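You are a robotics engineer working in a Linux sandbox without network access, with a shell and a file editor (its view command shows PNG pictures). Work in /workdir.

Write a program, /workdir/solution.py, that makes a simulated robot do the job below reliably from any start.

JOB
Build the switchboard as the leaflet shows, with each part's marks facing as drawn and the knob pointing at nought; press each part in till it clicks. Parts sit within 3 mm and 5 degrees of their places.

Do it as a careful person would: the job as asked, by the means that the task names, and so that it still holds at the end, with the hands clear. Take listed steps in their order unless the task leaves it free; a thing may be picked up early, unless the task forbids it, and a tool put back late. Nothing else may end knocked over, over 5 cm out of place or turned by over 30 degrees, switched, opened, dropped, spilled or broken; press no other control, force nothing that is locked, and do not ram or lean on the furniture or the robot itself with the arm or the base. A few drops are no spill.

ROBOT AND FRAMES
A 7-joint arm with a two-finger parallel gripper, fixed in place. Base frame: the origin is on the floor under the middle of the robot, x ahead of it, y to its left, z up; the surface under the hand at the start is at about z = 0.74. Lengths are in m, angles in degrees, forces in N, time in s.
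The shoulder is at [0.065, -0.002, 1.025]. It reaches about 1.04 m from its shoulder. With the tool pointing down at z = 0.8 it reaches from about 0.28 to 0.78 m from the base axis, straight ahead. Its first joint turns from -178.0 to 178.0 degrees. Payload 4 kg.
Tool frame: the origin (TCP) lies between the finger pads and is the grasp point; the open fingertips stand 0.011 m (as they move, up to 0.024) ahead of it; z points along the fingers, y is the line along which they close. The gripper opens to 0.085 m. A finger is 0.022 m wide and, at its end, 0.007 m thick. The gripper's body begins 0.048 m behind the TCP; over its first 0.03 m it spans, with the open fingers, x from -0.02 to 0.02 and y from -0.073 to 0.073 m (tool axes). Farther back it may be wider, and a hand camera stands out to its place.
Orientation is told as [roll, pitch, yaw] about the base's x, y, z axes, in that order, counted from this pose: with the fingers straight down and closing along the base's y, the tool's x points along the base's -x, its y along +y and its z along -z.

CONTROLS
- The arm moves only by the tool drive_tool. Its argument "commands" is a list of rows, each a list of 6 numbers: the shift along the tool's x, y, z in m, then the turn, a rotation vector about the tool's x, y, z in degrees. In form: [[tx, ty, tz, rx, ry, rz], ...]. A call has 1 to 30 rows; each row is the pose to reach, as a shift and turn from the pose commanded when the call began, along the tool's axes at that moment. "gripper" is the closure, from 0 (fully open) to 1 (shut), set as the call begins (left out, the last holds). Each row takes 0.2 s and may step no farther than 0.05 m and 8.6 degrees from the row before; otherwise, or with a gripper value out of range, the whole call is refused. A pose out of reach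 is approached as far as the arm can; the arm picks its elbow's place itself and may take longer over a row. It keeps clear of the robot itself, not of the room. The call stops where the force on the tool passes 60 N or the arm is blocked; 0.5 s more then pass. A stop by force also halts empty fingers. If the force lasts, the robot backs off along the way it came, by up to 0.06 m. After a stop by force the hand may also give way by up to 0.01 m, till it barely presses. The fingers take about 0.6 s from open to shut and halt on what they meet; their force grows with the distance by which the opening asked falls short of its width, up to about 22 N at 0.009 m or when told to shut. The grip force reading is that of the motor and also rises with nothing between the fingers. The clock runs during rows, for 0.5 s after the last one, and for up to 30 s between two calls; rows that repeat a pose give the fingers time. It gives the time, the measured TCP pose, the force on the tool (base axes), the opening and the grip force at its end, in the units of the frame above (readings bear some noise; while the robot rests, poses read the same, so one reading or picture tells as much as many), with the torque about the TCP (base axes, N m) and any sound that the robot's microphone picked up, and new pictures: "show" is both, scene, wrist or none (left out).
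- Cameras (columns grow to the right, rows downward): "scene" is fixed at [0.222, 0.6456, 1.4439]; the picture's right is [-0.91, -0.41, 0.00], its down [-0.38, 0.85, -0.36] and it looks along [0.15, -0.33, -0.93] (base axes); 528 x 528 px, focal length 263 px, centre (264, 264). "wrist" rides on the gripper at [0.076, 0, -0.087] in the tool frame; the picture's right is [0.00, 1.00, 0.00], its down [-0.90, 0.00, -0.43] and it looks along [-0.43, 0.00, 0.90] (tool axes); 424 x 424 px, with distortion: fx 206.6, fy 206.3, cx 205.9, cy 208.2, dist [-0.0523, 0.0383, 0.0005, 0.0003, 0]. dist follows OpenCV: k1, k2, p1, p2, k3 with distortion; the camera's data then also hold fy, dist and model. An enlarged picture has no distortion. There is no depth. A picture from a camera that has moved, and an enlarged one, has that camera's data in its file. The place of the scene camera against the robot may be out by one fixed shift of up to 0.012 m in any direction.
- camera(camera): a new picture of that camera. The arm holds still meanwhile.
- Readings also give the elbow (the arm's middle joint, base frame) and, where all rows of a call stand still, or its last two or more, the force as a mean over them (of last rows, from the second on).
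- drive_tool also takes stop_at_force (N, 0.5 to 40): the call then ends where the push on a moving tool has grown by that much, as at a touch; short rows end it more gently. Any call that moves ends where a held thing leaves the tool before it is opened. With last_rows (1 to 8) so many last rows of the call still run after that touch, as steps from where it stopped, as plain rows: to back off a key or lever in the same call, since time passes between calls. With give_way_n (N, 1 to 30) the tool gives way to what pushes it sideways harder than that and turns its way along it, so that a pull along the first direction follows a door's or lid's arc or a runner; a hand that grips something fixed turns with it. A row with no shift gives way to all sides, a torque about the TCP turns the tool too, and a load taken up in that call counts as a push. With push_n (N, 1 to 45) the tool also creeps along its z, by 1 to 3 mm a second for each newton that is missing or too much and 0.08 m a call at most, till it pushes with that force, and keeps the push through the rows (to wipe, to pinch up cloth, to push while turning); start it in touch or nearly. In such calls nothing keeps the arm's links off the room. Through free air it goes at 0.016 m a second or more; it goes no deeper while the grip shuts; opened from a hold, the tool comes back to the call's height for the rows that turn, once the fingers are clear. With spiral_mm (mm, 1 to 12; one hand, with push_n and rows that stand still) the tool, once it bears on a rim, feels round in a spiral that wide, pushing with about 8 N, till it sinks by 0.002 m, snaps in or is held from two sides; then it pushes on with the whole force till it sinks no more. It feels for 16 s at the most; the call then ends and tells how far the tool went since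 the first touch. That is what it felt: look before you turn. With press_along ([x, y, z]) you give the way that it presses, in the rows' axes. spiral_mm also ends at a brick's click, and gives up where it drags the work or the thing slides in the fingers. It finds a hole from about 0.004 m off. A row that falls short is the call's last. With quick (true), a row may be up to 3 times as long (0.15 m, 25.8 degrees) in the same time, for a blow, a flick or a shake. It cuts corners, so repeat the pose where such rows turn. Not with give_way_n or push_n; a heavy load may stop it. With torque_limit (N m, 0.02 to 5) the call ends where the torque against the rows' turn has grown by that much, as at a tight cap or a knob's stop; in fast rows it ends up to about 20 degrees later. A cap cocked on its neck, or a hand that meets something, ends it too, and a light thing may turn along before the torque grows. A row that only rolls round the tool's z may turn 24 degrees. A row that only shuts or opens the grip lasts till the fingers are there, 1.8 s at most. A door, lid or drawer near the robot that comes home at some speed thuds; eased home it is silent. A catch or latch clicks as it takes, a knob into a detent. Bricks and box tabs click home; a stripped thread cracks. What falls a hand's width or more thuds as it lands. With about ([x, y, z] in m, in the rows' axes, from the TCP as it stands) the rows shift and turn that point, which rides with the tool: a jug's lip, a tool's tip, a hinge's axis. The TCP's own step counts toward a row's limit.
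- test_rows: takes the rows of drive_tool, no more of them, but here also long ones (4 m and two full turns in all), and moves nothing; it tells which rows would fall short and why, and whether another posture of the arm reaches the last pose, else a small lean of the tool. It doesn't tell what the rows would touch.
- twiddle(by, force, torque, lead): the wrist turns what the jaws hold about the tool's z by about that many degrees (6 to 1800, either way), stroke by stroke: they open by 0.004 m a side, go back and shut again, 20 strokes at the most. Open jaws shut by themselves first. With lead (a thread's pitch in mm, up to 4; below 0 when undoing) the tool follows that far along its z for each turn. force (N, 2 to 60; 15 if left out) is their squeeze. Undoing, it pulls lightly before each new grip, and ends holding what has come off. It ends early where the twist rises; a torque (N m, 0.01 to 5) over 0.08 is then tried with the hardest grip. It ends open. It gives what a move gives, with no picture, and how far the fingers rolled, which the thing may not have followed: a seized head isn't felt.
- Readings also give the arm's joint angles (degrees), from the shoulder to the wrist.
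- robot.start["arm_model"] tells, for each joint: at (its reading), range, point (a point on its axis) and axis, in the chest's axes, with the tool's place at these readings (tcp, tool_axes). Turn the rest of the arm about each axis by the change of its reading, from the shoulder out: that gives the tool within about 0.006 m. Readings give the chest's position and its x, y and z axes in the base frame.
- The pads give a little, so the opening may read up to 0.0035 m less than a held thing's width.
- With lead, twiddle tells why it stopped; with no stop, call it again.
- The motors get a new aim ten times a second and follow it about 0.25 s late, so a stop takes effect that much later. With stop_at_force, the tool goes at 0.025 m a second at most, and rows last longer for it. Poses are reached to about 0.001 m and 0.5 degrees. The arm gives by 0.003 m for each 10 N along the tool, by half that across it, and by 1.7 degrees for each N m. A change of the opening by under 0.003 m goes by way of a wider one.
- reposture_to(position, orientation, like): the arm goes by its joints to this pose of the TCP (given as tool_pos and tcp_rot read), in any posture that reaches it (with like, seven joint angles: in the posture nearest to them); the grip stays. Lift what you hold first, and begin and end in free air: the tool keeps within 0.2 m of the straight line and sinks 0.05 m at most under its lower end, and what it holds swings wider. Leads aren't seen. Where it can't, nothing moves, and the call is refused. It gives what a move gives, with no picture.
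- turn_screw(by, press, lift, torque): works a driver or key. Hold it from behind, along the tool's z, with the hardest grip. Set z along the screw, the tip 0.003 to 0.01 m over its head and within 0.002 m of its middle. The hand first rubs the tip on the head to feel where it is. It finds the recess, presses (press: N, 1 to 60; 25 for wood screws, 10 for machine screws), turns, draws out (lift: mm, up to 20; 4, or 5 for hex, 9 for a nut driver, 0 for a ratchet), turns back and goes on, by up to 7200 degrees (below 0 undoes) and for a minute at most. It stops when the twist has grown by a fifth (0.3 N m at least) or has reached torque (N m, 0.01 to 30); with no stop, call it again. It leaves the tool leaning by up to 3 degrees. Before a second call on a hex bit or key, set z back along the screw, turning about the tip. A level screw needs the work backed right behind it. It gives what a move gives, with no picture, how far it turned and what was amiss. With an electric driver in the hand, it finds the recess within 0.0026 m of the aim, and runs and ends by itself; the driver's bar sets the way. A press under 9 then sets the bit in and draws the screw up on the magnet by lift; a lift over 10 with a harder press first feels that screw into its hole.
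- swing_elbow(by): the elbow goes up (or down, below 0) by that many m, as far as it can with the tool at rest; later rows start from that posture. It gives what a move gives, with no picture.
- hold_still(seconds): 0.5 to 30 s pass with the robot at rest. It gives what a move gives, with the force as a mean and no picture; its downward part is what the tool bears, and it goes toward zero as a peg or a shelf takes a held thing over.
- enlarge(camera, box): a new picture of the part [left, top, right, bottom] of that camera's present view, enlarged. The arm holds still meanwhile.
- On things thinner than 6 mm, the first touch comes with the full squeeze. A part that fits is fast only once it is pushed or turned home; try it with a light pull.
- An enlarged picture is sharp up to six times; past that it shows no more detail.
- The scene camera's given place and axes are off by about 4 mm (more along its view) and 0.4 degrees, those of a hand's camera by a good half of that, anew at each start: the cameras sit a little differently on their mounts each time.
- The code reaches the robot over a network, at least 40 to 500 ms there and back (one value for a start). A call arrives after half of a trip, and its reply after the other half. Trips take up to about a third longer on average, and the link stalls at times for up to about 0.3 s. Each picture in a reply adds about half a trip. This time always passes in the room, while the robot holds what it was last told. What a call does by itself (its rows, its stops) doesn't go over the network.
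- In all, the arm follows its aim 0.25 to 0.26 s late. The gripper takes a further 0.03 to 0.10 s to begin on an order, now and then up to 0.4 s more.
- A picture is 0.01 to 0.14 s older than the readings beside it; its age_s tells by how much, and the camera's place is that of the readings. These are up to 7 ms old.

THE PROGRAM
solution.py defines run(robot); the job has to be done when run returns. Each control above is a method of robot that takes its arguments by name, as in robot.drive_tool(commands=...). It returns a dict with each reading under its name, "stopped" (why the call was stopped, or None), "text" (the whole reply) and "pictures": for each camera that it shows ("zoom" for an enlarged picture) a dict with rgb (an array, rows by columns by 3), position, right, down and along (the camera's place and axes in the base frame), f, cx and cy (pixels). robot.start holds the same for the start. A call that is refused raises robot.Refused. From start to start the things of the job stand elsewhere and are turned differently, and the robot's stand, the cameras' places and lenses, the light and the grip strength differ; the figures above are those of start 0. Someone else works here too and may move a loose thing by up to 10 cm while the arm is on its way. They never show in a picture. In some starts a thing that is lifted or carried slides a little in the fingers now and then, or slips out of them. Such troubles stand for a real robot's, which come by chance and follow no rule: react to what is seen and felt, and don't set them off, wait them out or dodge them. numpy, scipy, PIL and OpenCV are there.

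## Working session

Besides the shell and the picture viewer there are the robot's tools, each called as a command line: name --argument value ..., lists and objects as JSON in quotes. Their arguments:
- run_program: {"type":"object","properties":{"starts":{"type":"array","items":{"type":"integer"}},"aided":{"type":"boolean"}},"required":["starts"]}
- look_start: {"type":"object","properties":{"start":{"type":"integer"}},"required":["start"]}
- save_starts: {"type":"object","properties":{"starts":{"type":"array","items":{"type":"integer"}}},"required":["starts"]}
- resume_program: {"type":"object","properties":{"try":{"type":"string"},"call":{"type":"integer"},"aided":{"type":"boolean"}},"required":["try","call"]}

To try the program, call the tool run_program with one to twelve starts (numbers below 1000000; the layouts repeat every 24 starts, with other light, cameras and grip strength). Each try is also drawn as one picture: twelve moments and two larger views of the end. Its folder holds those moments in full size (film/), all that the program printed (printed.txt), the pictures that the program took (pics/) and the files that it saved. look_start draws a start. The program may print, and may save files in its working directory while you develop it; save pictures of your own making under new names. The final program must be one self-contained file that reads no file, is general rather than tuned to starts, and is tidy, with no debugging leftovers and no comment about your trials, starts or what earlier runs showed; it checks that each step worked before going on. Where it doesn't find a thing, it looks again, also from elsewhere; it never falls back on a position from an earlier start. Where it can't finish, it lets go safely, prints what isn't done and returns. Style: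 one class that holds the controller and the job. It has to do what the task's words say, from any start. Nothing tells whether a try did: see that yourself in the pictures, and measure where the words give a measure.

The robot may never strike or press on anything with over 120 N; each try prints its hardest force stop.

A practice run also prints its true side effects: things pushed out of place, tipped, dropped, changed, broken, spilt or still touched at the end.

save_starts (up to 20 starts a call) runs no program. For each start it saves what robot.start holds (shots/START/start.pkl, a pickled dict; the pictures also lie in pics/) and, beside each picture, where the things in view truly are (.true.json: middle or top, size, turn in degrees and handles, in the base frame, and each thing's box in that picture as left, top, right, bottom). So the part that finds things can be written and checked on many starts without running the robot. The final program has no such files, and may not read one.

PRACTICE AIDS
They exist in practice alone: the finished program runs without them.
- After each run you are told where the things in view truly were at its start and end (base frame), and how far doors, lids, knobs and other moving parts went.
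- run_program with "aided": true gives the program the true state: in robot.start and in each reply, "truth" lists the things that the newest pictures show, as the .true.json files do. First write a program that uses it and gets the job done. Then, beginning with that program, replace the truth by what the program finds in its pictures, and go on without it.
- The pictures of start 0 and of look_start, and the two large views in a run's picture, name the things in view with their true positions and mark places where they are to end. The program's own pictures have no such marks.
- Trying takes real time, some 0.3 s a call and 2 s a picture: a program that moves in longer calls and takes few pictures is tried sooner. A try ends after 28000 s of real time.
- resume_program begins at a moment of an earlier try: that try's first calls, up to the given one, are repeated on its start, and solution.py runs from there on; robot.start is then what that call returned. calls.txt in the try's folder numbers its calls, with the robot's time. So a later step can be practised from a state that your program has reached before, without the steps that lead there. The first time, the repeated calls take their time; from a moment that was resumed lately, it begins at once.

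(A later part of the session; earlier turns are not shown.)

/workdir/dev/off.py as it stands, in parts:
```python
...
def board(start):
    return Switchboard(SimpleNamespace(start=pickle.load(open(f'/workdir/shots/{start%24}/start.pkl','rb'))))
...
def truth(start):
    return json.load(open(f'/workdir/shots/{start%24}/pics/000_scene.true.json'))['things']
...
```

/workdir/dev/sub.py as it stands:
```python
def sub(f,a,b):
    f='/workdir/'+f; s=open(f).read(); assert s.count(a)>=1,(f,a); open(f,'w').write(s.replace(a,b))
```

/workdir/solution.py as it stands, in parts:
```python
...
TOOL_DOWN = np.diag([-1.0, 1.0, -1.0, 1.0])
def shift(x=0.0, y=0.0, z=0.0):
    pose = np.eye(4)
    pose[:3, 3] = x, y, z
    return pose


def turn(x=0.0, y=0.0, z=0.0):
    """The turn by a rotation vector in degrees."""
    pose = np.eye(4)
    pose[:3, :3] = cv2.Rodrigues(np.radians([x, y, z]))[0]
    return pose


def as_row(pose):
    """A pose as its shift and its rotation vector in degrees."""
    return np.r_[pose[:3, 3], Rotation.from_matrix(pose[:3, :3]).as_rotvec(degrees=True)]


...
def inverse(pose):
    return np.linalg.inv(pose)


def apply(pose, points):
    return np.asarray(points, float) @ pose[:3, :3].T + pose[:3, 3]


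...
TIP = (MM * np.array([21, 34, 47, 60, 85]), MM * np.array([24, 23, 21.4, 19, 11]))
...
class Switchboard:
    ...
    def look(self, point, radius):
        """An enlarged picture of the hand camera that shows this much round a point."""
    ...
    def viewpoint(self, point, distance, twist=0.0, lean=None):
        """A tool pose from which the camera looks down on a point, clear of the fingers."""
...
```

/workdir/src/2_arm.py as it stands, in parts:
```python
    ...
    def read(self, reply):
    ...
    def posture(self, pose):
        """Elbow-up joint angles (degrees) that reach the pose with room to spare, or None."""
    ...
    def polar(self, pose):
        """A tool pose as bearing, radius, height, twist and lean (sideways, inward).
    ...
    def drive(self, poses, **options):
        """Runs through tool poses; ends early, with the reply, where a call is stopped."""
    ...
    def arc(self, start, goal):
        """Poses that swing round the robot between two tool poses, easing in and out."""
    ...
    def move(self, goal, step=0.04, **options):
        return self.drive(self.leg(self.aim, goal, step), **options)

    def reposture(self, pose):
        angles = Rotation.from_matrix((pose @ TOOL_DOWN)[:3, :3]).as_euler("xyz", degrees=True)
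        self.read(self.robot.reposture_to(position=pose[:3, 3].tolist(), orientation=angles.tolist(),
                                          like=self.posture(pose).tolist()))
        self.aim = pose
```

```bash
cd /workdir && cat src/*.py
```

```text
"""Builds the switchboard of the leaflet: terminals, grid frame, modules, carrier, knob, cover.

Poses are 4x4 matrices in the base frame.  A part's own frame has its origin in the middle of
its foot, z up and y toward the edge that the leaflet draws at the top.
"""
from types import SimpleNamespace

import cv2
import numpy as np
from scipy.ndimage import map_coordinates
from scipy.optimize import least_squares
from scipy.spatial.transform import Rotation

MM = 0.001
TOOL_DOWN = np.diag([-1.0, 1.0, -1.0, 1.0])


def shift(x=0.0, y=0.0, z=0.0):
    pose = np.eye(4)
    pose[:3, 3] = x, y, z
    return pose


def turn(x=0.0, y=0.0, z=0.0):
    """The turn by a rotation vector in degrees."""
    pose = np.eye(4)
    pose[:3, :3] = cv2.Rodrigues(np.radians([x, y, z]))[0]
    return pose


def as_row(pose):
    """A pose as its shift and its rotation vector in degrees."""
    return np.r_[pose[:3, 3], Rotation.from_matrix(pose[:3, :3]).as_rotvec(degrees=True)]


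def from_row(row):
    return shift(*row[:3]) @ turn(*row[3:])


def inverse(pose):
    return np.linalg.inv(pose)


def apply(pose, points):
    return np.asarray(points, float) @ pose[:3, :3].T + pose[:3, 3]


def yaw_of(pose):
    return np.degrees(np.arctan2(pose[1, 0], pose[0, 0]))


def wrap(angle, period=360.0):
    return (angle + period / 2) % period - period / 2


def rect(half_x, half_y, z, x=0.0, y=0.0):
    """The corners of a level rectangle, anticlockwise; sizes are given in mm."""
    return MM * np.array([[x + half_x, y + half_y, z], [x - half_x, y + half_y, z],
                          [x - half_x, y - half_y, z], [x + half_x, y - half_y, z]])


def disc(radius, z, x=0.0, y=0.0):
    angle = np.arange(24) * np.pi / 12
    return MM * np.c_[x + radius * np.cos(angle), y + radius * np.sin(angle), np.full(24, z)]


def spread(outline, count):
    """Points spaced evenly round an outline, and the number of the side that each is on."""
    closed = np.vstack([outline, outline[:1]])
    run = np.r_[0, np.cumsum(np.linalg.norm(np.diff(closed, axis=0), axis=1))]
    at = (np.arange(count) + 0.5) / count * run[-1]
    return np.transpose([np.interp(at, run, axis) for axis in closed.T]), np.searchsorted(run, at) - 1


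def patch(colours, *outlines, count=12, need=1.0):
    """Points of a part, of which a share is needed to show one of these colours."""
    points = np.vstack([spread(outline, count // len(outlines))[0] for outline in outlines])
    return colours, points.astype(np.float32), need


def edge(outline, channel, depth=0.0, hole=False, count=48):
    """An outline, with walls that deep (mm), where the channel falls from the part outward."""
    points, side = spread(outline, count)
    along = (np.roll(outline, -1, axis=0) - outline)[side]
    along /= np.linalg.norm(along, axis=1, keepdims=True)
    keep = np.linalg.norm(points[:, None] - outline, axis=2).min(axis=1) > (len(outline) == 4) * MM
    outward = np.cross(along, [0, 0, -1 if hole else 1])
    return SimpleNamespace(points=points[keep], along=along[keep], outward=outward[keep],
                           channel=np.array(channel), depth=depth * MM)


# Colour labels, as bits, and the mixes of red, green and blue in which edges are sought.
TABLE, WHITE, DARK, RED, ORANGE, YELLOW, GREEN, BLUE, BEIGE = (1 << bit for bit in range(9))
ANY = 511
TABLE_TINT = np.array([1.12, 1.0, 0.85])
BRIGHT, DIM = (0.33, 0.34, 0.33), (-0.33, -0.34, -0.33)
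WARM, COLD = (1.0, 0.0, -1.0), (-1.0, 0.0, 1.0)


def kind(size, symmetry, patches, edges):
    """A kind of part: its size in mm, the turn that leaves it alike and how it looks."""
    return SimpleNamespace(size=MM * np.array(size), symmetry=symmetry, patches=patches, edges=edges)


def module(width, top, symmetry, *face):
    half = width / 2
    return kind((width, 44.6, top), symmetry,
                [patch(WHITE, rect(half - 1.3, 21, 35), count=20, need=0.8),
                 patch(ANY - WHITE, rect(half + 6, 28.5, 35), count=20, need=0.8), *face],
                [edge(rect(half, 22.3, 35), BRIGHT, 8)])


def terminal(colour):
    return kind((48, 14, 16), 180,
                [patch(YELLOW | ORANGE, rect(20, 3.6, 16), count=20, need=0.6),
                 patch(colour, rect(23, 6, 10), count=24, need=0.45),
                 patch(TABLE, rect(30, 13, 6), count=20, need=0.7)], [])


SOCKET_PINS = ((0, 11.4), (-9.5, -9), (9.5, -9))
KINDS = {
    "blue terminal": terminal(BLUE),
    "green terminal": terminal(GREEN),
    "regulator": module(
        44.4, 44, 360, patch(DARK, rect(1.8, 1, 35, -16, 17.5)),
        patch(WHITE, *(disc(1, 35, x, y) for x, y in ((16, 17.5), (-17.5, -16), (17.5, 16), (16, -17.5)))),
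        patch(WHITE, disc(12, 35))),
    "socket": module(
        44.4, 35, 360, *(patch(DARK, disc(1.2, 35, x, y), count=6) for x, y in SOCKET_PINS),
        patch(WHITE, *(disc(1.5, 35, x, -y) for x, y in SOCKET_PINS))),
    "rocker": module(22, 39, 360, patch(DARK, rect(4, 0.8, 37, 0, 14)),
                     patch(WHITE, rect(2, 12, 37, 0, -4))),
    "usb": module(22, 35, 360, patch(BLUE, rect(6, 1.8, 35, 0, -14.5)),
                  patch(DARK | BLUE, rect(2, 6, 35, 0, 4.5))),
    "bell push": module(22, 40, 180, patch(YELLOW | ORANGE, disc(6, 40)),
                        patch(WHITE, rect(6, 2, 35, 0, 17), rect(6, 2, 35, 0, -17))),
    "indicator": module(22, 38, 180, patch(RED, rect(6.5, 16, 38), count=20)),
    "fuse module": module(22, 35, 180, patch(DARK | TABLE, rect(2.5, 11, 35), count=20),
                          patch(WHITE, rect(6, 1.5, 35, 0, 17.5), rect(6, 1.5, 35, 0, -17.5))),
    "fuse carrier": kind(
        (14, 30, 24), 180,
        [patch(ORANGE, rect(5.5, 13.5, 23), count=20), patch(ANY - ORANGE, rect(11, 19, 20), count=20),
         patch(TABLE, rect(16, 24, 12), count=20, need=0.7)],
        [edge(rect(7, 15, 24), WARM, 10)]),
    "knob": kind(
        (28, 28, 16), 360,
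        [patch(DARK, disc(12, 16), count=20), patch(DARK, rect(6, 3, 16, 0, -5)),
         patch(WHITE, rect(0.3, 3.5, 16, 0, 7.4), count=8), patch(TABLE, disc(20, 8), count=20, need=0.7)],
        [edge(disc(14, 15), DIM, 15), edge(rect(1, 4.8, 16, 0, 7.4), BRIGHT, count=24)]),
    "frame": kind(
        (236, 152, 10), 360,
        [patch(DARK, rect(111, 70, 10), count=32), patch(DARK, rect(85, 10, 10), count=16),
         patch(ANY - DARK, rect(78, 10, 10, 0, 37.5), rect(78, 10, 10, 0, -37.5), count=32),
         patch(ANY - DARK, rect(127, 85, 10), count=32), patch(RED, rect(3, 1.5, 10, 0, 65), count=8)],
        []),
    "cover": kind(
        (246, 163, 17), 180,
        [patch(DARK, rect(115, 74, 7), count=32), patch(DARK, rect(82, 11, 7), count=16),
         patch(ANY - DARK, rect(80, 13, 7, 0, 37.5), rect(80, 13, 7, 0, -37.5), count=32),
         patch(ANY - DARK, rect(132, 90, 7), count=32), patch(DARK, rect(3, 1.5, 10, 0, 65), count=8),
         patch(DARK, rect(3, 1.5, 10, 0, -65), count=8)],
        []),
    "box": kind(
        (236, 152, 45), 360,
        [patch(WHITE | BEIGE, rect(113, 71, 45), count=32), patch(WHITE | BEIGE, rect(90, 30, 3), count=16),
         patch(TABLE, rect(128, 86, 40), count=32, need=0.7),
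         patch(GREEN | DARK, rect(26, 9, 7, -50), count=20, need=0.5),
         patch(BLUE | DARK, rect(26, 9, 7, 50), count=20, need=0.5)],
        [edge(rect(118, 76, 44.8), BRIGHT, 44.8, count=96)]),
}

# The gripper's reach ahead of the TCP by its opening, and a finger as blocks: from and to
# (behind its tip), half its width and its thickness.
TIP = (MM * np.array([21, 34, 47, 60, 85]), MM * np.array([24, 23, 21.4, 19, 11]))
FINGER = MM * np.array([[0, 18, 11, 7.5], [18, 38, 13.5, 16], [38, 62, 20, 30]])

ELBOW = (22, 141)
JOINT_ROOM = np.array([170, 120, 120, 145, 150, 112, 160])
SIGHT = np.radians(8)


class Switchboard:
    def __init__(self, robot):
        self.robot = robot
        self.read(robot.start)
        self.aim = self.tool
        self.load_arm_model(robot.start)
        self.mount = inverse(self.tool) @ self.camera_pose(robot.start["pictures"]["wrist"])
        self.mount_error = np.eye(4)
        self.table_colour = None
        self.table = 0.74

    # ------------------------------------------------------------------ arm

    def read(self, reply):
        self.reply = reply
        self.tool = shift(*reply["tool_pos"])
        self.tool[:3, :3] = Rotation.from_euler("xyz", reply["tcp_rot"], degrees=True).as_matrix()
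        self.tool = self.tool @ TOOL_DOWN
        self.width = reply["grip_width"]
        self.force = np.array(reply["contact_force"])
        return reply

    def load_arm_model(self, start):
        model = start["arm_model"]
        chest = shift(*start["chest position"])
        chest[:3, :3] = np.transpose(start["chest axes"])
        axes = np.array(model["axis"]) @ chest[:3, :3].T
        tool = shift(*model["tcp"])
        tool[:3, :3] = Rotation.from_matrix(np.transpose(model["tool_axes"])).as_matrix()
        self.arm = SimpleNamespace(
            at=np.radians(model["at"]), points=apply(chest, model["point"]), tool=chest @ tool,
            axes=axes / np.linalg.norm(axes, axis=1, keepdims=True))
        self.hub = self.arm.points[0, :2]

    def forward(self, joints):
        """The tool's pose and the Jacobian at these joint angles (radians)."""
        pose, points, axes = np.eye(4), [], []
        for point, axis, angle in zip(self.arm.points, self.arm.axes, joints - self.arm.at):
            points.append(apply(pose, point))
            axes.append(pose[:3, :3] @ axis)
            link = turn(*np.degrees(axis * angle))
            link[:3, 3] = point - link[:3, :3] @ point
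            pose = pose @ link
        pose = pose @ self.arm.tool
        return pose, np.vstack([np.cross(axes, pose[:3, 3] - points).T, np.transpose(axes)])

    def posture(self, pose):
        """Elbow-up joint angles (degrees) that reach the pose with room to spare, or None."""
        bearing, _, _, twist, _, _ = self.polar(pose)
        joints = np.radians([-bearing, 50, 0, 70, 0, 60, twist])
        weight = np.array([1, 1, 1, 0.3, 0.3, 0.3])
        for _ in range(25):
            now, jacobian = self.forward(joints)
            error = weight * np.r_[pose[:3, 3] - now[:3, 3],
                                   cv2.Rodrigues(pose[:3, :3] @ now[:3, :3].T)[0].ravel()]
            if np.linalg.norm(error) < 0.5 * MM:
                joints = np.degrees(joints)
                fits = ELBOW[0] < joints[3] < ELBOW[1] and np.all(abs(joints) < JOINT_ROOM)
                return joints if fits else None
            jacobian = weight[:, None] * jacobian
            jacobian[:, 2] *= 0.2
            step = jacobian.T @ np.linalg.solve(jacobian @ jacobian.T + 1e-4 * np.eye(6), error)
            step[2] *= 0.2
            joints = joints + step * min(1.0, 0.4 / abs(step).max())
            joints[3] = max(joints[3], 0.1)
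        return None

    def polar(self, pose):
        """A tool pose as bearing, radius, height, twist and lean (sideways, inward).

        At a twist of 0 the hand camera is on the far side and the last joint in mid range.
        """
        x, y = pose[:2, 3] - self.hub
        bearing = np.degrees(np.arctan2(y, x))
        local = turn(z=-bearing) @ pose
        axis = np.cross([0, 0, -1], local[:3, 2])
        lean = np.degrees(axis / np.sinc(np.arccos(np.clip(-local[2, 2], -1, 1)) / np.pi))
        twist = yaw_of(turn(*-lean) @ local)
        return np.array([bearing, np.hypot(x, y), pose[2, 3], twist, lean[0], lean[1]])

    def from_polar(self, bearing, radius, height, twist, sideways, inward):
        return (shift(*self.hub) @ turn(z=bearing) @ shift(radius, 0, height)
                @ turn(sideways, inward) @ turn(z=twist + 180) @ TOOL_DOWN)

    def drive(self, poses, **options):
        """Runs through tool poses; ends early, with the reply, where a call is stopped."""
        for first in range(0, len(poses), 30):
            chunk = poses[first:first + 30]
            rows = [as_row(inverse(self.aim) @ pose).tolist() for pose in chunk]
            reply = self.read(self.robot.drive_tool(commands=rows, **options))
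            self.aim = chunk[-1]
            miss = as_row(inverse(self.aim) @ self.tool)
            if reply["stopped"] or np.linalg.norm(miss[:3]) > 8 * MM or np.linalg.norm(miss[3:]) > 2:
                self.aim = self.tool
            if reply["stopped"]:
                break
        return reply

    @staticmethod
    def leg(start, goal, step=0.04):
        """Poses along the straight line between two tool poses."""
        row = as_row(inverse(start) @ goal)
        count = int(max(np.linalg.norm(row[:3]) / step, np.linalg.norm(row[3:]) / 7.5)) + 1
        return [start @ from_row(row * (i + 1) / count) for i in range(count)]

    def arc(self, start, goal):
        """Poses that swing round the robot between two tool poses, easing in and out."""
        first, last = self.polar(start), self.polar(goal)
        for count in range(1, 120):
            share = np.arange(count + 1) / count
            share = share - 0.6 * np.sin(2 * np.pi * share) / (2 * np.pi)
            poses = [self.from_polar(*(first + (last - first) * s)) for s in share]
            steps = np.array([as_row(inverse(a) @ b) for a, b in zip(poses, poses[1:])])
            if (np.linalg.norm(steps[:, :3], axis=1).max() < 0.047
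                    and np.linalg.norm(steps[:, 3:], axis=1).max() < 8.2):
                break
        return poses[1:]

    def move(self, goal, step=0.04, **options):
        return self.drive(self.leg(self.aim, goal, step), **options)

    def reposture(self, pose):
        angles = Rotation.from_matrix((pose @ TOOL_DOWN)[:3, :3]).as_euler("xyz", degrees=True)
        self.read(self.robot.reposture_to(position=pose[:3, 3].tolist(), orientation=angles.tolist(),
                                          like=self.posture(pose).tolist()))
        self.aim = pose

    # ------------------------------------------------------------------ camera

    @staticmethod
    def camera_pose(picture):
        pose = shift(*picture["position"])
        axes = np.transpose([picture["right"], picture["down"], picture["along"]])
        pose[:3, :3] = Rotation.from_matrix(axes).as_matrix()
        return pose

    def look(self, point, radius):
        """An enlarged picture of the hand camera that shows this much round a point."""
        lens = self.robot.start["pictures"]["wrist"]
        size = lens["rgb"].shape[0]
        x, y, depth = apply(inverse(self.tool @ self.mount), point)
        half = int(np.clip(lens["f"] * radius / depth, size / 12 + 1, size / 2))
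        left, top = (int(np.clip(centre + lens["f"] * offset / depth - half, 0, size - 2 * half))
                     for centre, offset in ((lens["cx"], x), (lens["cy"], y)))
        box = [left, top, left + 2 * half, top + 2 * half]
        return self.as_view(self.robot.enlarge(camera="wrist", box=box)["pictures"]["zoom"])

    def as_view(self, picture):
        """A picture with its camera, white-balanced and labelled by colour; 0 marks the gripper."""
        told = self.camera_pose(picture)
        view = SimpleNamespace(told=told, pose=told @ self.mount_error, f=picture["f"],
                               centre=np.array([picture["cx"], picture["cy"]]) - 0.5)
        rgb = np.asarray(picture["rgb"], np.float32)
        hidden = np.zeros(rgb.shape[:2], np.uint8)
        for block in self.gripper_blocks(self.width, 0.7 * MM):
            corners = self.project(view, apply(self.tool, block))
            cv2.fillConvexPoly(hidden, cv2.convexHull(corners.round().astype(np.int32)), 1)
        if self.table_colour is None:
            self.table_colour = np.median(rgb[hidden == 0], axis=0)
        view.rgb = (rgb * (100 * TABLE_TINT / self.table_colour)).astype(np.float32)
        view.labels = self.label(view.rgb, hidden == 0)
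        return view

    @staticmethod
    def label(rgb, seen):
        smooth = cv2.GaussianBlur(rgb, (0, 0), 0.6)
        hue, saturation, value = cv2.split(cv2.cvtColor(smooth, cv2.COLOR_RGB2HSV))
        wood = (hue > 12) & (hue < 44) & (saturation > 0.14) & (saturation < 0.42)
        shade = (hue > 12) & (hue < 60) & (saturation > 0.25) & (saturation < 0.68) & (value < 40)
        shrunk = cv2.resize(np.dstack([value * wood * seen, wood * seen]).astype(np.float32), (53, 53),
                            interpolation=cv2.INTER_AREA)
        total, share = cv2.split(cv2.resize(cv2.GaussianBlur(shrunk, (0, 0), 6), value.shape[::-1]))
        light = value / ((total + 2) / (share + 0.02))
        beige = (hue >= 44) & (hue < 80) & (saturation > 0.13) & (saturation < 0.42) & (value > 40)
        vivid = (saturation > 0.3) & (value > 14)
        labels = np.select(
            [~seen, (wood & (light < 1.4)) | shade, beige, vivid & ((hue < 12) | (hue > 330)),
             vivid & (hue < 31), vivid & (hue < 70), vivid & (hue < 170), vivid & (hue < 260),
             light > 1.2],
            [0, TABLE, BEIGE, RED, ORANGE, YELLOW, GREEN, BLUE, WHITE], DARK)
        return labels.astype(np.uint16)

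    @staticmethod
    def project(view, points, camera=None):
        local = apply(inverse(view.pose if camera is None else camera), points)
        return view.centre + view.f * local[..., :2] / np.maximum(local[..., 2:], 1e-3)

    def viewpoint(self, point, distance, twist=0.0, lean=None):
        """A tool pose from which the camera looks down on a point, clear of the fingers."""
        x, y = point[:2] - self.hub
        sight = np.array([-np.sin(SIGHT), 0, np.cos(SIGHT)])
        for outward in np.arange(0, 60, 4) if lean is None else [lean]:
            pose = self.from_polar(np.degrees(np.arctan2(y, x)), 0, 0, twist, 0, -outward)
            pose[:3, 3] = point - pose[:3, :3] @ (distance * sight + self.mount[:3, 3])
            if self.posture(pose) is not None:
                return pose
        return None

    # ------------------------------------------------------------------ recognising parts

    def likeness(self, view, name, centres, yaws, base=np.eye(4)):
        """How well the colours fit a part at each centre and yaw (in the base given), 0 to 1."""
        camera = inverse(view.pose) @ base
        middles = apply(camera, centres).astype(np.float32)[:, None, None]
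        turns = np.array([camera[:3, :3] @ turn(z=yaw)[:3, :3] for yaw in yaws], np.float32)
        labels = np.pad(view.labels, 1)
        product = np.ones((len(centres), len(yaws)), np.float32)
        for colours, points, need in KINDS[name].patches:
            local = middles + np.einsum("yij,pj->ypi", turns, points)
            column, row = (np.clip(local[..., axis] / local[..., 2] * view.f + view.centre[axis] + 1.5,
                                   0, len(labels) - 1).astype(np.int32) for axis in (0, 1))
            shown = labels[row, column]
            seen = np.count_nonzero(shown, axis=2)
            share = np.count_nonzero(shown & colours, axis=2) / np.maximum(seen, 0.6 * len(points))
            product *= 0.8 * np.minimum(share / need, 1) + 0.2 * share
        return product

    def match(self, view, name, centres, pitch, base=np.eye(4), least=0.5):
        """Where such parts show near these centres, which are a pitch apart: (score, pose) each."""
        part = KINDS[name]
        yaw_step = np.degrees(1.3 * pitch / (np.hypot(*part.size[:2]) / 2))
        yaws = np.arange(0, part.symmetry, yaw_step)
        found = []
        if len(centres) == 0:
            return found
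        scores = np.vstack([self.likeness(view, name, centres[i:i + 400], yaws, base)
                            for i in range(0, len(centres), 400)])
        while scores.max() > 0.3 * least and len(found) < 12:
            at, turned = np.unravel_index(scores.argmax(), scores.shape)
            scores[np.linalg.norm(centres - centres[at], axis=1) < 0.7 * min(part.size[:2])] = 0
            near = self.lattice(centres[at], 1.4 * pitch, pitch / 3)
            near_yaws = yaws[turned] + yaw_step * np.linspace(-1.5, 1.5, 10)
            fine = self.likeness(view, name, near, near_yaws, base)
            places, turns = np.nonzero(fine > 0.97 * fine.max())
            pose = base @ shift(*near[places].mean(axis=0)) @ turn(z=near_yaws[turns].mean())
            found.append((float(fine.max()), pose))
        return sorted((hit for hit in found if hit[0] > least), key=lambda hit: -hit[0])

    @staticmethod
    def lattice(centre, radius, pitch):
        steps = pitch * np.arange(-int(radius / pitch), int(radius / pitch) + 1)
        x, y = np.meshgrid(steps, steps)
        return centre + np.c_[x.ravel(), y.ravel(), np.zeros(x.size)]

    def labels_at(self, view, points):
        column, row = np.moveaxis(np.clip(self.project(view, points) + 1.5, 0, len(view.labels) + 1), -1, 0)
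        return np.pad(view.labels, 1)[row.astype(int), column.astype(int)]

    def detect(self, view, name, centre, radius, least=0.5):
        """All parts of a kind that stand within a radius of a point, at its height."""
        size = KINDS[name].size
        large = size[0] > 0.1
        pitch = (5 if large else 2) * MM
        centres = self.lattice(centre, radius, pitch)
        top = centres + [0, 0, min(size[2], 35 * MM) - 2 * MM]
        if large:
            keep = (self.labels_at(view, top) & (WHITE | BEIGE if name == "box" else WHITE | DARK)) > 0
        else:
            keep = self.labels_at(view, top) > TABLE
            centres, top = centres[keep], top[keep]
            ring = self.labels_at(view, top[:, None] + disc(np.hypot(*size[:2]) / 2 / MM + 6, -8))
            keep = np.count_nonzero(ring == TABLE, axis=1) >= 6
        return self.match(view, name, centres[keep], pitch, least=least)

    @staticmethod
    def gripper_blocks(opening, margin=0.0):
        """The gripper as blocks, each given by its eight corners in the tool frame."""
        tip, gap = np.interp(opening, *TIP), opening / 2
        spans = [((-half, half), (side * gap, side * (gap + thick)), (tip - end, tip - begin))
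                 for begin, end, half, thick in FINGER for side in (-1, 1)]
        spans.append(((-0.02, 0.02), (-0.073, 0.073), (-0.078, -0.048)))
        return [np.array(np.meshgrid(*((min(span) - margin, max(span) + margin) for span in block)))
                .reshape(3, -1).T for block in spans]
```

```bash
cd /workdir && cat dev/e2.py dev/off.py dev/cal.py dev/sub.py dev/mm.py dev/g.py
```

```text
def run(robot):
    s=Switchboard(robot)
    P=np.array([0.6,0.16,0.74])
    s.reposture(s.viewpoint(P,0.5))
    v=s.look(P,0.45)
    sc,B=s.detect(v,'box',P,0.5,0.3)[0]
    if B[:2,1]@B[:2,3]<0: B=B@turn(z=180)
    print('box',round(sc,2),np.round(B[:2,3],3),round(yaw_of(B)))
    np.save('box.npy',B)
    C=apply(B,[0,0,0.03])
    for tw,lean,d in ((0,0,0.3),(-90,0,0.3),(0,25,0.28),(90,0,0.3),(0,-12,0.24)):
        T=s.viewpoint(C,d,tw,lean)
        if T is None: print('no',tw,lean); continue
        s.drive(s.arc(s.aim,T)); s.look(C,0.15)
    for x,y in ((-0.14,-0.18),(-0.42,-0.18),(-0.42,0.16),(-0.14,0.16),(0.14,0.16),(0.42,0.16),(0.42,-0.18),(0.14,-0.18)):
        P=apply(B,[x,y,0.02]); T=s.viewpoint(P,0.40)
        s.drive(s.arc(s.aim,T)); s.look(P,0.21)
"""offline helpers: build a Switchboard without robot, load views of a run"""
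import glob,json,pickle,sys,re
from PIL import Image
exec(''.join(open(f).read() for f in sorted(glob.glob('/workdir/src/*.py'))))
def board(start):
    return Switchboard(SimpleNamespace(start=pickle.load(open(f'/workdir/shots/{start%24}/start.pkl','rb'))))
def view(s,f,width=0.085):
    c=json.load(open(f[:-4]+'.json')); c['rgb']=np.array(Image.open(f).convert('RGB'))
    s.tool=s.camera_pose(c)@inverse(s.mount); s.width=width
    return s.as_view(c)
def truth(start):
    return json.load(open(f'/workdir/shots/{start%24}/pics/000_scene.true.json'))['things']
PAL=np.array([[110,80,50],[255,255,255],[0,0,0],[255,0,0],[255,128,0],[255,255,0],[0,200,0],[0,80,255],[170,190,140],[255,0,255]],'u1')
def labelpic(v): return PAL[np.log2(np.maximum(v.labels,1)).astype(int)+9*(v.labels==0)]
def grid(ims,cols,sz,out='/workdir/dev/a.png'):
    ims=[cv2.resize(np.clip(i,0,255).astype('u1'),(sz,sz),interpolation=cv2.INTER_AREA) for i in ims]
    ims+=[ims[0]*0]*(-len(ims)%cols)
    Image.fromarray(np.vstack([np.hstack(ims[i:i+cols]) for i in range(0,len(ims),cols)])).save(out)
import sys,glob; sys.path.insert(0,'dev')
from g import *
from scipy.optimize import least_squares
from scipy.spatial.transform import Rotation as Rot
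from scipy.ndimage import map_coordinates
def fixcam(c,m):
    A=np.array([c['right'],c['down'],c['along']]).T
    d=dict(c); d['position']=c['position']+A@m[:3]; A=A@Rot.from_rotvec(m[3:6]).as_matrix()
    d['right'],d['down'],d['along']=A.T
    if len(m)>6: d['f']=c['f']*(1+m[6])
    return d
def rect(cx,cy,hx,hy,z,n=12,mg=0.1):
    t=np.linspace(-1+mg,1-mg,n); P=[];N=[]
    for s in (1,-1):
        P+=[np.c_[cx+t*hx,np.full(n,cy+s*hy),np.full(n,z)],np.c_[np.full(n,cx+s*hx),cy+t*hy,np.full(n,z)]]
        N+=[np.tile([0,s,0.],(n,1)),np.tile([s,0,0.],(n,1))]
    return np.vstack(P),np.vstack(N)
def place(P,pose):
    R=Rot.from_euler('z',pose[3]).as_matrix(); return P@R.T+pose[:3]
def edges(c,ch,P,N,rng,sign):
    uv=proj(c,P); T=np.cross(N,[0,0,1]); t=proj(c,P+T*1e-4)-uv; t/=np.linalg.norm(t,axis=1)[:,None]
    n=np.c_[t[:,1],-t[:,0]]; dn=proj(c,P+N*1e-3)-uv; k=(dn*n).sum(1); n*=np.sign(k)[:,None]; k=abs(k)
    s=np.linspace(-1,1,61)[None]*rng*k[:,None]
    G=sum(map_coordinates(ch,[uv[:,1,None]+s*n[:,1,None]+j*t[:,1,None]-.5,uv[:,0,None]+s*n[:,0,None]+j*t[:,0,None]-.5],order=3,cval=np.nan,prefilter=False) for j in (-2,0,2))/3
    D=sign*np.gradient(G,axis=1)/(s[:,1:2]-s[:,:1]); ok=np.isfinite(D).all(1); D=np.nan_to_num(D)
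    i=np.clip(D.argmax(1),1,59); r=np.arange(len(i)); a,b,cc=D[r,i-1],D[r,i],D[r,i+1]
    x=i+np.clip(0.5*(a-cc)/(a-2*b+cc-1e-9),-1,1); off=(x/30-1)*rng*k
    return uv+n*off[:,None],n,ok&(b>2)&(i>1)&(i<59),k
if __name__=='__main__':
  V=[load(f[:-4]) for f in sorted(glob.glob('runs/009_start10/pics/*zoom.png'))]
  def model(d):
    return [rect(0,0,d[0],d[1],d[2],20),rect(-d[3],0,d[4],d[5],d[6],8,.3),rect(d[3],0,d[4],d[5],d[6],8,.3)]
  x=np.r_[np.zeros(7),0.644,-0.101,-np.pi/2,0.118,0.076,0.046,0.05,0.0275,0.0105,0.008]
  for rng in (5,2,1,1):
    obs=[]
    for vi,c in enumerate(V):
        cf=fixcam(c,x[:7]); im=c['rgb'].astype(float)
        chs=[im.mean(2),-im[...,0],-im[...,0]]
        for mi,(P,N) in enumerate(model(x[10:])):
            pose=np.r_[x[7:9],0.74,x[9]]; Pw=place(P,pose); Nw=place(N,np.r_[0,0,0,x[9]])
            uv,n,ok,k=edges(cf,chs[mi],Pw,Nw,rng if mi==0 else min(rng,2),-1)
            ok&=((cf['position']-Pw)*Nw).sum(1)<0
            obs.append((vi,mi,uv[ok],n[ok],ok,k[ok]))
    def res(x,split=False):
        M=model(x[10:]); C=[fixcam(c,x[:7]) for c in V]
        r=[((proj(C[vi],place(M[mi][0][ok],np.r_[x[7:9],0.74,x[9]]))-uv)*n).sum(1)/k for vi,mi,uv,n,ok,k in obs]
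        return r if split else np.r_[np.concatenate(r),x[6]*FW]
    FW=float(sys.argv[1])
    s=least_squares(res,x,loss='cauchy',f_scale=0.15,x_scale=1e-3); x=s.x
    print(np.round(x[:3]*1e3,2),np.round(np.degrees(x[3:6]),3),'f %.4f'%x[6],np.round(x[7:9],4),np.degrees(x[9]).round(2),np.round(x[10:]*1e3,2),'med',np.median(abs(s.fun)).round(3))
  print([np.round(np.std(r),2) for r in res(x,True)])
  np.save('dev/m10.npy',x[:7])
def sub(f,a,b):
    f='/workdir/'+f; s=open(f).read(); assert s.count(a)>=1,(f,a); open(f,'w').write(s.replace(a,b))
import sys,glob,numpy as np
from PIL import Image,ImageDraw
out=sys.argv[1]; cols=int(sys.argv[2]); sz=int(sys.argv[3]); fs=sys.argv[4:]
rows=(len(fs)+cols-1)//cols
M=Image.new('RGB',(cols*sz,rows*sz))
for i,f in enumerate(fs):
    im=Image.open(f).convert('RGB'); k=sz/max(im.size); im=im.resize((int(im.size[0]*k),int(im.size[1]*k)),Image.LANCZOS)
    ImageDraw.Draw(im).text((2,2),f.split('/')[-1][:-4],fill=(255,255,0))
    M.paste(im,((i%cols)*sz,(i//cols)*sz))
M.save(out)
import json,numpy as np,cv2
from PIL import Image
def load(path):
    c=json.load(open(path+'.json')); c={k:(np.array(v) if isinstance(v,list) else v) for k,v in c.items()}
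    c['rgb']=np.array(Image.open(path+'.png').convert('RGB')); return c
def ray(c,uv):
    uv=np.asarray(uv,float)
    x=(uv[...,0]-c['cx'])/c['f']; y=(uv[...,1]-c['cy'])/c.get('fy',c['f'])
    return x[...,None]*c['right']+y[...,None]*c['down']+c['along']
def hit(c,uv,z):
    d=ray(c,uv); return c['position']+d*((z-c['position'][2])/d[...,2])[...,None]
def proj(c,P):
    d=np.asarray(P,float)-c['position']; z=d@c['along']
    return np.stack([c['cx']+c['f']*(d@c['right'])/z, c['cy']+c.get('fy',c['f'])*(d@c['down'])/z],-1)
def ortho(c,o,yaw,z,hx,hy,res):
    a=np.radians(yaw); ex=np.array([np.cos(a),np.sin(a)]); ey=np.array([-np.sin(a),np.cos(a)])
    X,Y=np.meshgrid(np.arange(-hx,hx+1e-9,res),-np.arange(-hy,hy+1e-9,res))
    P=np.dstack([o[0]+X*ex[0]+Y*ey[0],o[1]+X*ex[1]+Y*ey[1],np.full_like(X,z)])
    uv=proj(c,P).astype('f4')
    return cv2.remap(c['rgb'],uv[...,0],uv[...,1],cv2.INTER_CUBIC)
def prof(im,res,h,axis,lo,hi,thr=3):
    g=im.astype(float).sum(2)/3
    if axis==0: p=g[lo:hi].mean(0)
    else: p=g[:,lo:hi].mean(1)
    d=np.gradient(cv2.GaussianBlur(p[None],(0,0),1.0)[0]); a=abs(d)
    out=[]
    for i in range(1,len(a)-1):
        if a[i]>thr and a[i]>=a[i-1] and a[i]>a[i+1]:
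            x=i+0.5*(a[i-1]-a[i+1])/(a[i-1]-2*a[i]+a[i+1]); x=(x*res-h)*1e3
            out.append((round(float(x if axis==0 else -x),1),round(float(d[i]),1)))
    return out
```

View /workdir/dev/leaflet.png

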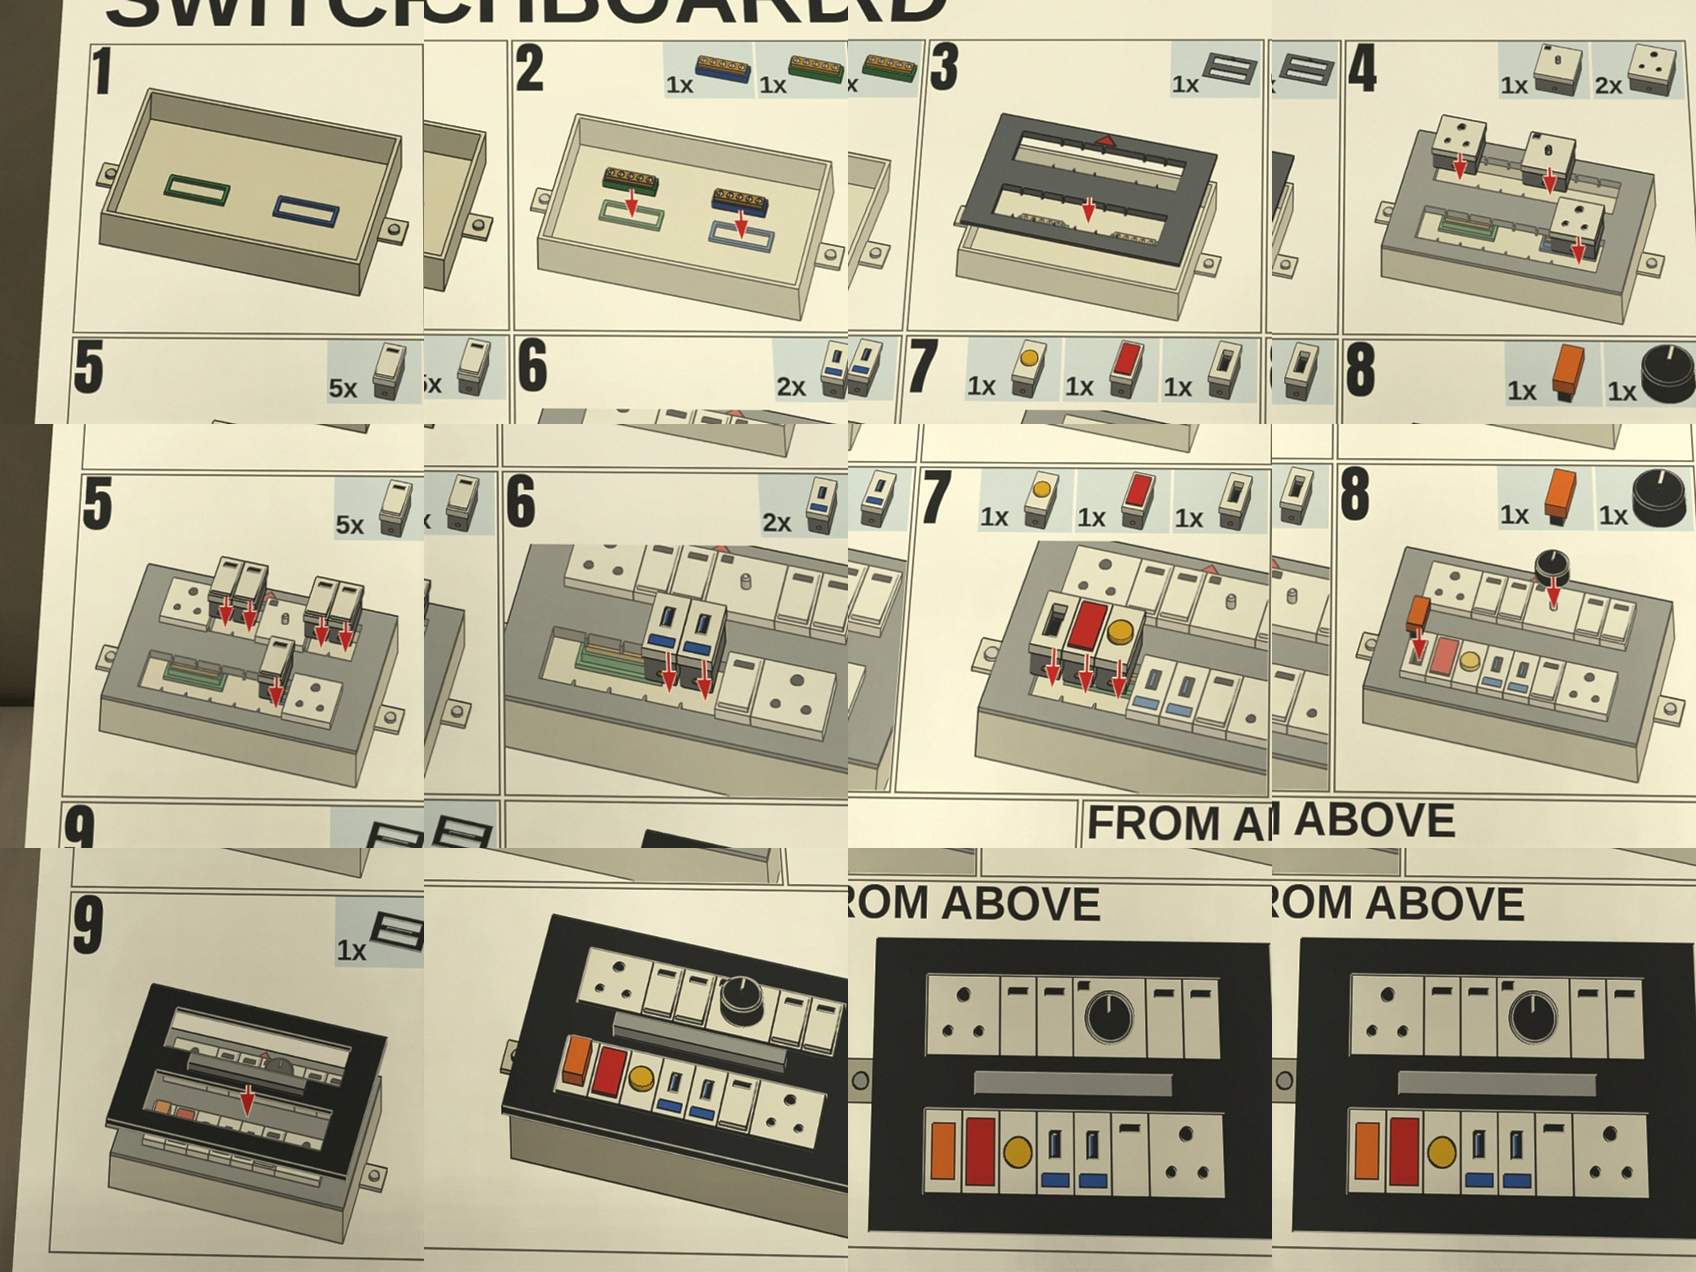

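```bash
cd /workdir && python3 -c "
exec(open('dev/off.py').read())
for t in truth(10): print({k:v for k,v in t.items() if k!='box'})
s=board(10); print(s.robot.start['arm_model']); print(s.robot.start.keys())
" ; ls runs
```

```text
{'name': 'green earth terminal', 'centre': [0.433, -0.25, 0.748], 'size': [0.048, 0.014, 0.016], 'yaw': 109.0, 'tilt': 0, 'foot_top_z': [0.74, 0.756]}
{'name': 'blue neutral terminal', 'centre': [0.425, -0.333, 0.748], 'size': [0.048, 0.014, 0.016], 'yaw': 34.0, 'tilt': 0, 'foot_top_z': [0.74, 0.756]}
{'name': 'grid frame', 'centre': [0.767, 0.242, 0.745], 'size': [0.236, 0.152, 0.01], 'yaw': 92.0, 'tilt': 0, 'foot_top_z': [0.74, 0.75]}
{'name': 'socket module', 'centre': [0.559, 0.232, 0.757], 'size': [0.045, 0.045, 0.035], 'yaw': -1.0, 'tilt': 0, 'foot_top_z': [0.74, 0.775]}
{'name': 'rocker switch', 'centre': [0.552, 0.127, 0.759], 'size': [0.022, 0.045, 0.039], 'yaw': -92.0, 'tilt': 0, 'foot_top_z': [0.74, 0.779]}
{'name': 'rocker switch', 'centre': [0.593, 0.173, 0.759], 'size': [0.022, 0.045, 0.039], 'yaw': -102.0, 'tilt': 0, 'foot_top_z': [0.74, 0.779]}
{'name': 'fan regulator', 'centre': [0.552, 0.361, 0.762], 'size': [0.045, 0.045, 0.044], 'yaw': -165.0, 'tilt': 0, 'foot_top_z': [0.74, 0.784]}
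{'name': 'rocker switch', 'centre': [0.577, 0.079, 0.759], 'size': [0.022, 0.045, 0.039], 'yaw': 62.0, 'tilt': 0, 'foot_top_z': [0.74, 0.779]}
{'name': 'rocker switch', 'centre': [0.447, 0.192, 0.759], 'size': [0.022, 0.045, 0.039], 'yaw': -102.0, 'tilt': 0, 'foot_top_z': [0.74, 0.779]}
{'name': 'fuse module', 'centre': [0.37, -0.074, 0.757], 'size': [0.022, 0.045, 0.035], 'yaw': 85.0, 'tilt': 0, 'foot_top_z': [0.74, 0.775]}
{'name': 'red indicator', 'centre': [0.624, -0.32, 0.759], 'size': [0.022, 0.045, 0.038], 'yaw': 39.0, 'tilt': 0, 'foot_top_z': [0.74, 0.777]}
{'name': 'bell push', 'centre': [0.469, -0.173, 0.76], 'size': [0.022, 0.045, 0.04], 'yaw': 20.0, 'tilt': 0, 'foot_top_z': [0.74, 0.78]}
{'name': 'usb module', 'centre': [0.843, -0.221, 0.757], 'size': [0.022, 0.045, 0.035], 'yaw': 61.0, 'tilt': 0, 'foot_top_z': [0.74, 0.775]}
{'name': 'usb module', 'centre': [0.518, -0.362, 0.757], 'size': [0.022, 0.045, 0.035], 'yaw': 148.0, 'tilt': 0, 'foot_top_z': [0.74, 0.775]}
{'name': 'rocker switch', 'centre': [0.375, 0.02, 0.759], 'size': [0.022, 0.045, 0.039], 'yaw': -147.0, 'tilt': 0, 'foot_top_z': [0.74, 0.779]}
{'name': 'socket module', 'centre': [0.561, -0.286, 0.757], 'size': [0.045, 0.045, 0.035], 'yaw': 95.0, 'tilt': 0, 'foot_top_z': [0.74, 0.775]}
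{'at': [-3.19, 20.04, -42.55, 80.24, 13.46, 84.88, 141.16], 'range': [[-175.0, 175.0], [-126.0, 126.0], [-175.0, 175.0], [2.0, 145.0], [-175.0, 175.0], [-117.0, 117.0], [-175.0, 175.0]], 'point': [[0.06, 0.0, -0.1284], [0.0597, -0.0054, 0.0], [0.1313, -0.0157, 0.1976], [0.1995, -0.0148, 0.3968], [0.3575, 0.1202, 0.3796], [0.4396, 0.1865, 0.3701], [0.4394, 0.1866, 0.2027]], 'axis': [[0.0, 0.0, 1.0], [0.0556, 0.9985, 0.0], [-0.3421, 0.019, -0.9395], [-0.5934, 0.7708, 0.2317], [-0.776, -0.6243, 0.0894], [-0.6268, 0.7791, -0.0001], [0.0, 0.0001, 1.0]], 'slides': [False, False, False, False, False, False, False], 'tcp': [0.4394, 0.1866, 0.0606], 'tool_axes': [[-1.0, 0.0003, 0.0], [0.0003, 1.0, -0.0001], [0.0, -0.0001, -1.0]]}
dict_keys(['stopped', 'text', 'clock', 'tool_pos', 'tcp_rot', 'contact_force', 'moment', 'grip_width', 'grip_force', 'joint angles', 'elbow', 'chest position', 'chest axes', 'pictures', 'arm_model'])
002_start1
004_start10
005_start10
006_start10
007_start10
008_start10
009_start10
010_start0
010_start2
011_start0
011_start11
011_start13
011_start19
011_start20
011_start22
011_start4
011_start6
```

```bash
cd /workdir && python3 - <<'E'
exec(open('dev/sub.py').read())
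sub('src/2_arm.py','np.radians([-bearing, 50','np.radians([bearing, 50')
E
cat > dev/x.py <<'E'

GW=([0,0.0214,0.0344,0.0473,0.0604,0.0853],[1,.75,.6,.45,.3,0])
def G(w): return float(np.interp(w,*GW))
B10=shift(0.6446,-0.1004,0.74)@turn(z=-90.23)
def rep(s,tag,P=None,hold=None):
    r=s.reply; ex={k:v for k,v in r.items() if k not in('stopped','text','clock','tool_pos','tcp_rot','contact_force','moment','grip_width','grip_force','joint angles','elbow','chest position','chest axes','pictures','arm_model','truth')}
    e=as_row(inverse(P)@s.tool@inverse(hold))*[1e3,1e3,1e3,1,1,1] if P is not None else ''
    print(tag,'t%.0f'%r['clock'],np.round(e,1) if P is not None else '','F',np.round(s.force@(P[:3,:3] if P is not None else np.eye(3)),1),'w%.1f'%(s.width*1e3),r['grip_force'],r['stopped'] or '',ex or '')
def mk(s,P,goal,tipz,w,x=0,y=0,tilt=0,cy=0):
    best=None
    for flip in (0,180):
        h=shift(x,y,tipz+0.011*abs(np.sin(np.radians(tilt))))@turn(z=cy)@turn(y=tilt)@turn(z=flip)@TOOL_DOWN@shift(z=-np.interp(w,*TIP))
        if s.posture(P@h) is None or s.posture(goal@h) is None: continue
        c=abs(s.polar(P@h)[3])
        if best is None or c<best[0]: best=(c,h)
    return best[1]
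def up(T,h): return shift(z=h)@T
def pick(s,P,h,w,look=True):
    s.drive(s.arc(s.aim,up(P@h,0.10)),gripper=G(w+0.014))
    s.move(up(P@h,0.03),0.025)
    if look: s.look(apply(P,[0,0,0.02]),0.05)
    s.move(P@h,0.01,stop_at_force=8); rep(s,' down',P,h)
    s.drive([s.aim],gripper=1.0); rep(s,' shut',P,h)
    h=inverse(P)@s.tool; h[1,3]=0
    s.move(up(s.aim,0.11),0.025)
    return h
def over(s,goal,h,z,r=0.04):
    s.drive(s.arc(s.aim,up(goal@h,0.10)))
    s.move(up(goal@h,z),0.02); rep(s,' over',goal,h)
    s.look(apply(s.tool@inverse(h),[0,0,0.015]),r)
def leave(s,w):
    s.drive([s.aim],gripper=G(w+0.008)); s.move(up(s.aim,0.09),0.03)
E
cat > dev/e3.py <<'E'
def run(robot):
    s=Switchboard(robot)
    P=np.array([0.5,-0.1,0.74]); s.reposture(s.viewpoint(P,0.35)); s.look(P,0.3)
    for P,goal,off in ((shift(0.433,-0.25,0.74)@turn(z=109),B10@shift(-0.05,0,0.003),(0,0)),(shift(0.425,-0.333,0.74)@turn(z=34),B10@shift(0.05,0,0.003),(0.0015,0.0015))):
        h=mk(s,P,goal,0.0055,0.014); h=pick(s,P,h,0.014)
        over(s,goal@shift(*off),h,0.012)
        s.move(goal@shift(*off,-0.004)@h,0.002,stop_at_force=4); rep(s,' touch',goal,h)
        for f in (8,15,25):
            s.drive([s.aim]*5,push_n=f); rep(s,' push%d'%f,goal,h); s.aim=s.tool
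            if f==15: print(s.reply['text'])
        s.look(apply(goal,[0,0,0.01]),0.04)
        s.move(up(s.aim,0.012),0.002,stop_at_force=5); rep(s,' pull',goal,h)
        leave(s,0.014)
    C=apply(B10,[0,0,0.01]); s.drive(s.arc(s.aim,s.viewpoint(C,0.22,0))); s.look(C,0.09)
E
cat src/*.py dev/x.py dev/e3.py > solution.py; python3 -m py_compile solution.py
```

```text
(no output)
```

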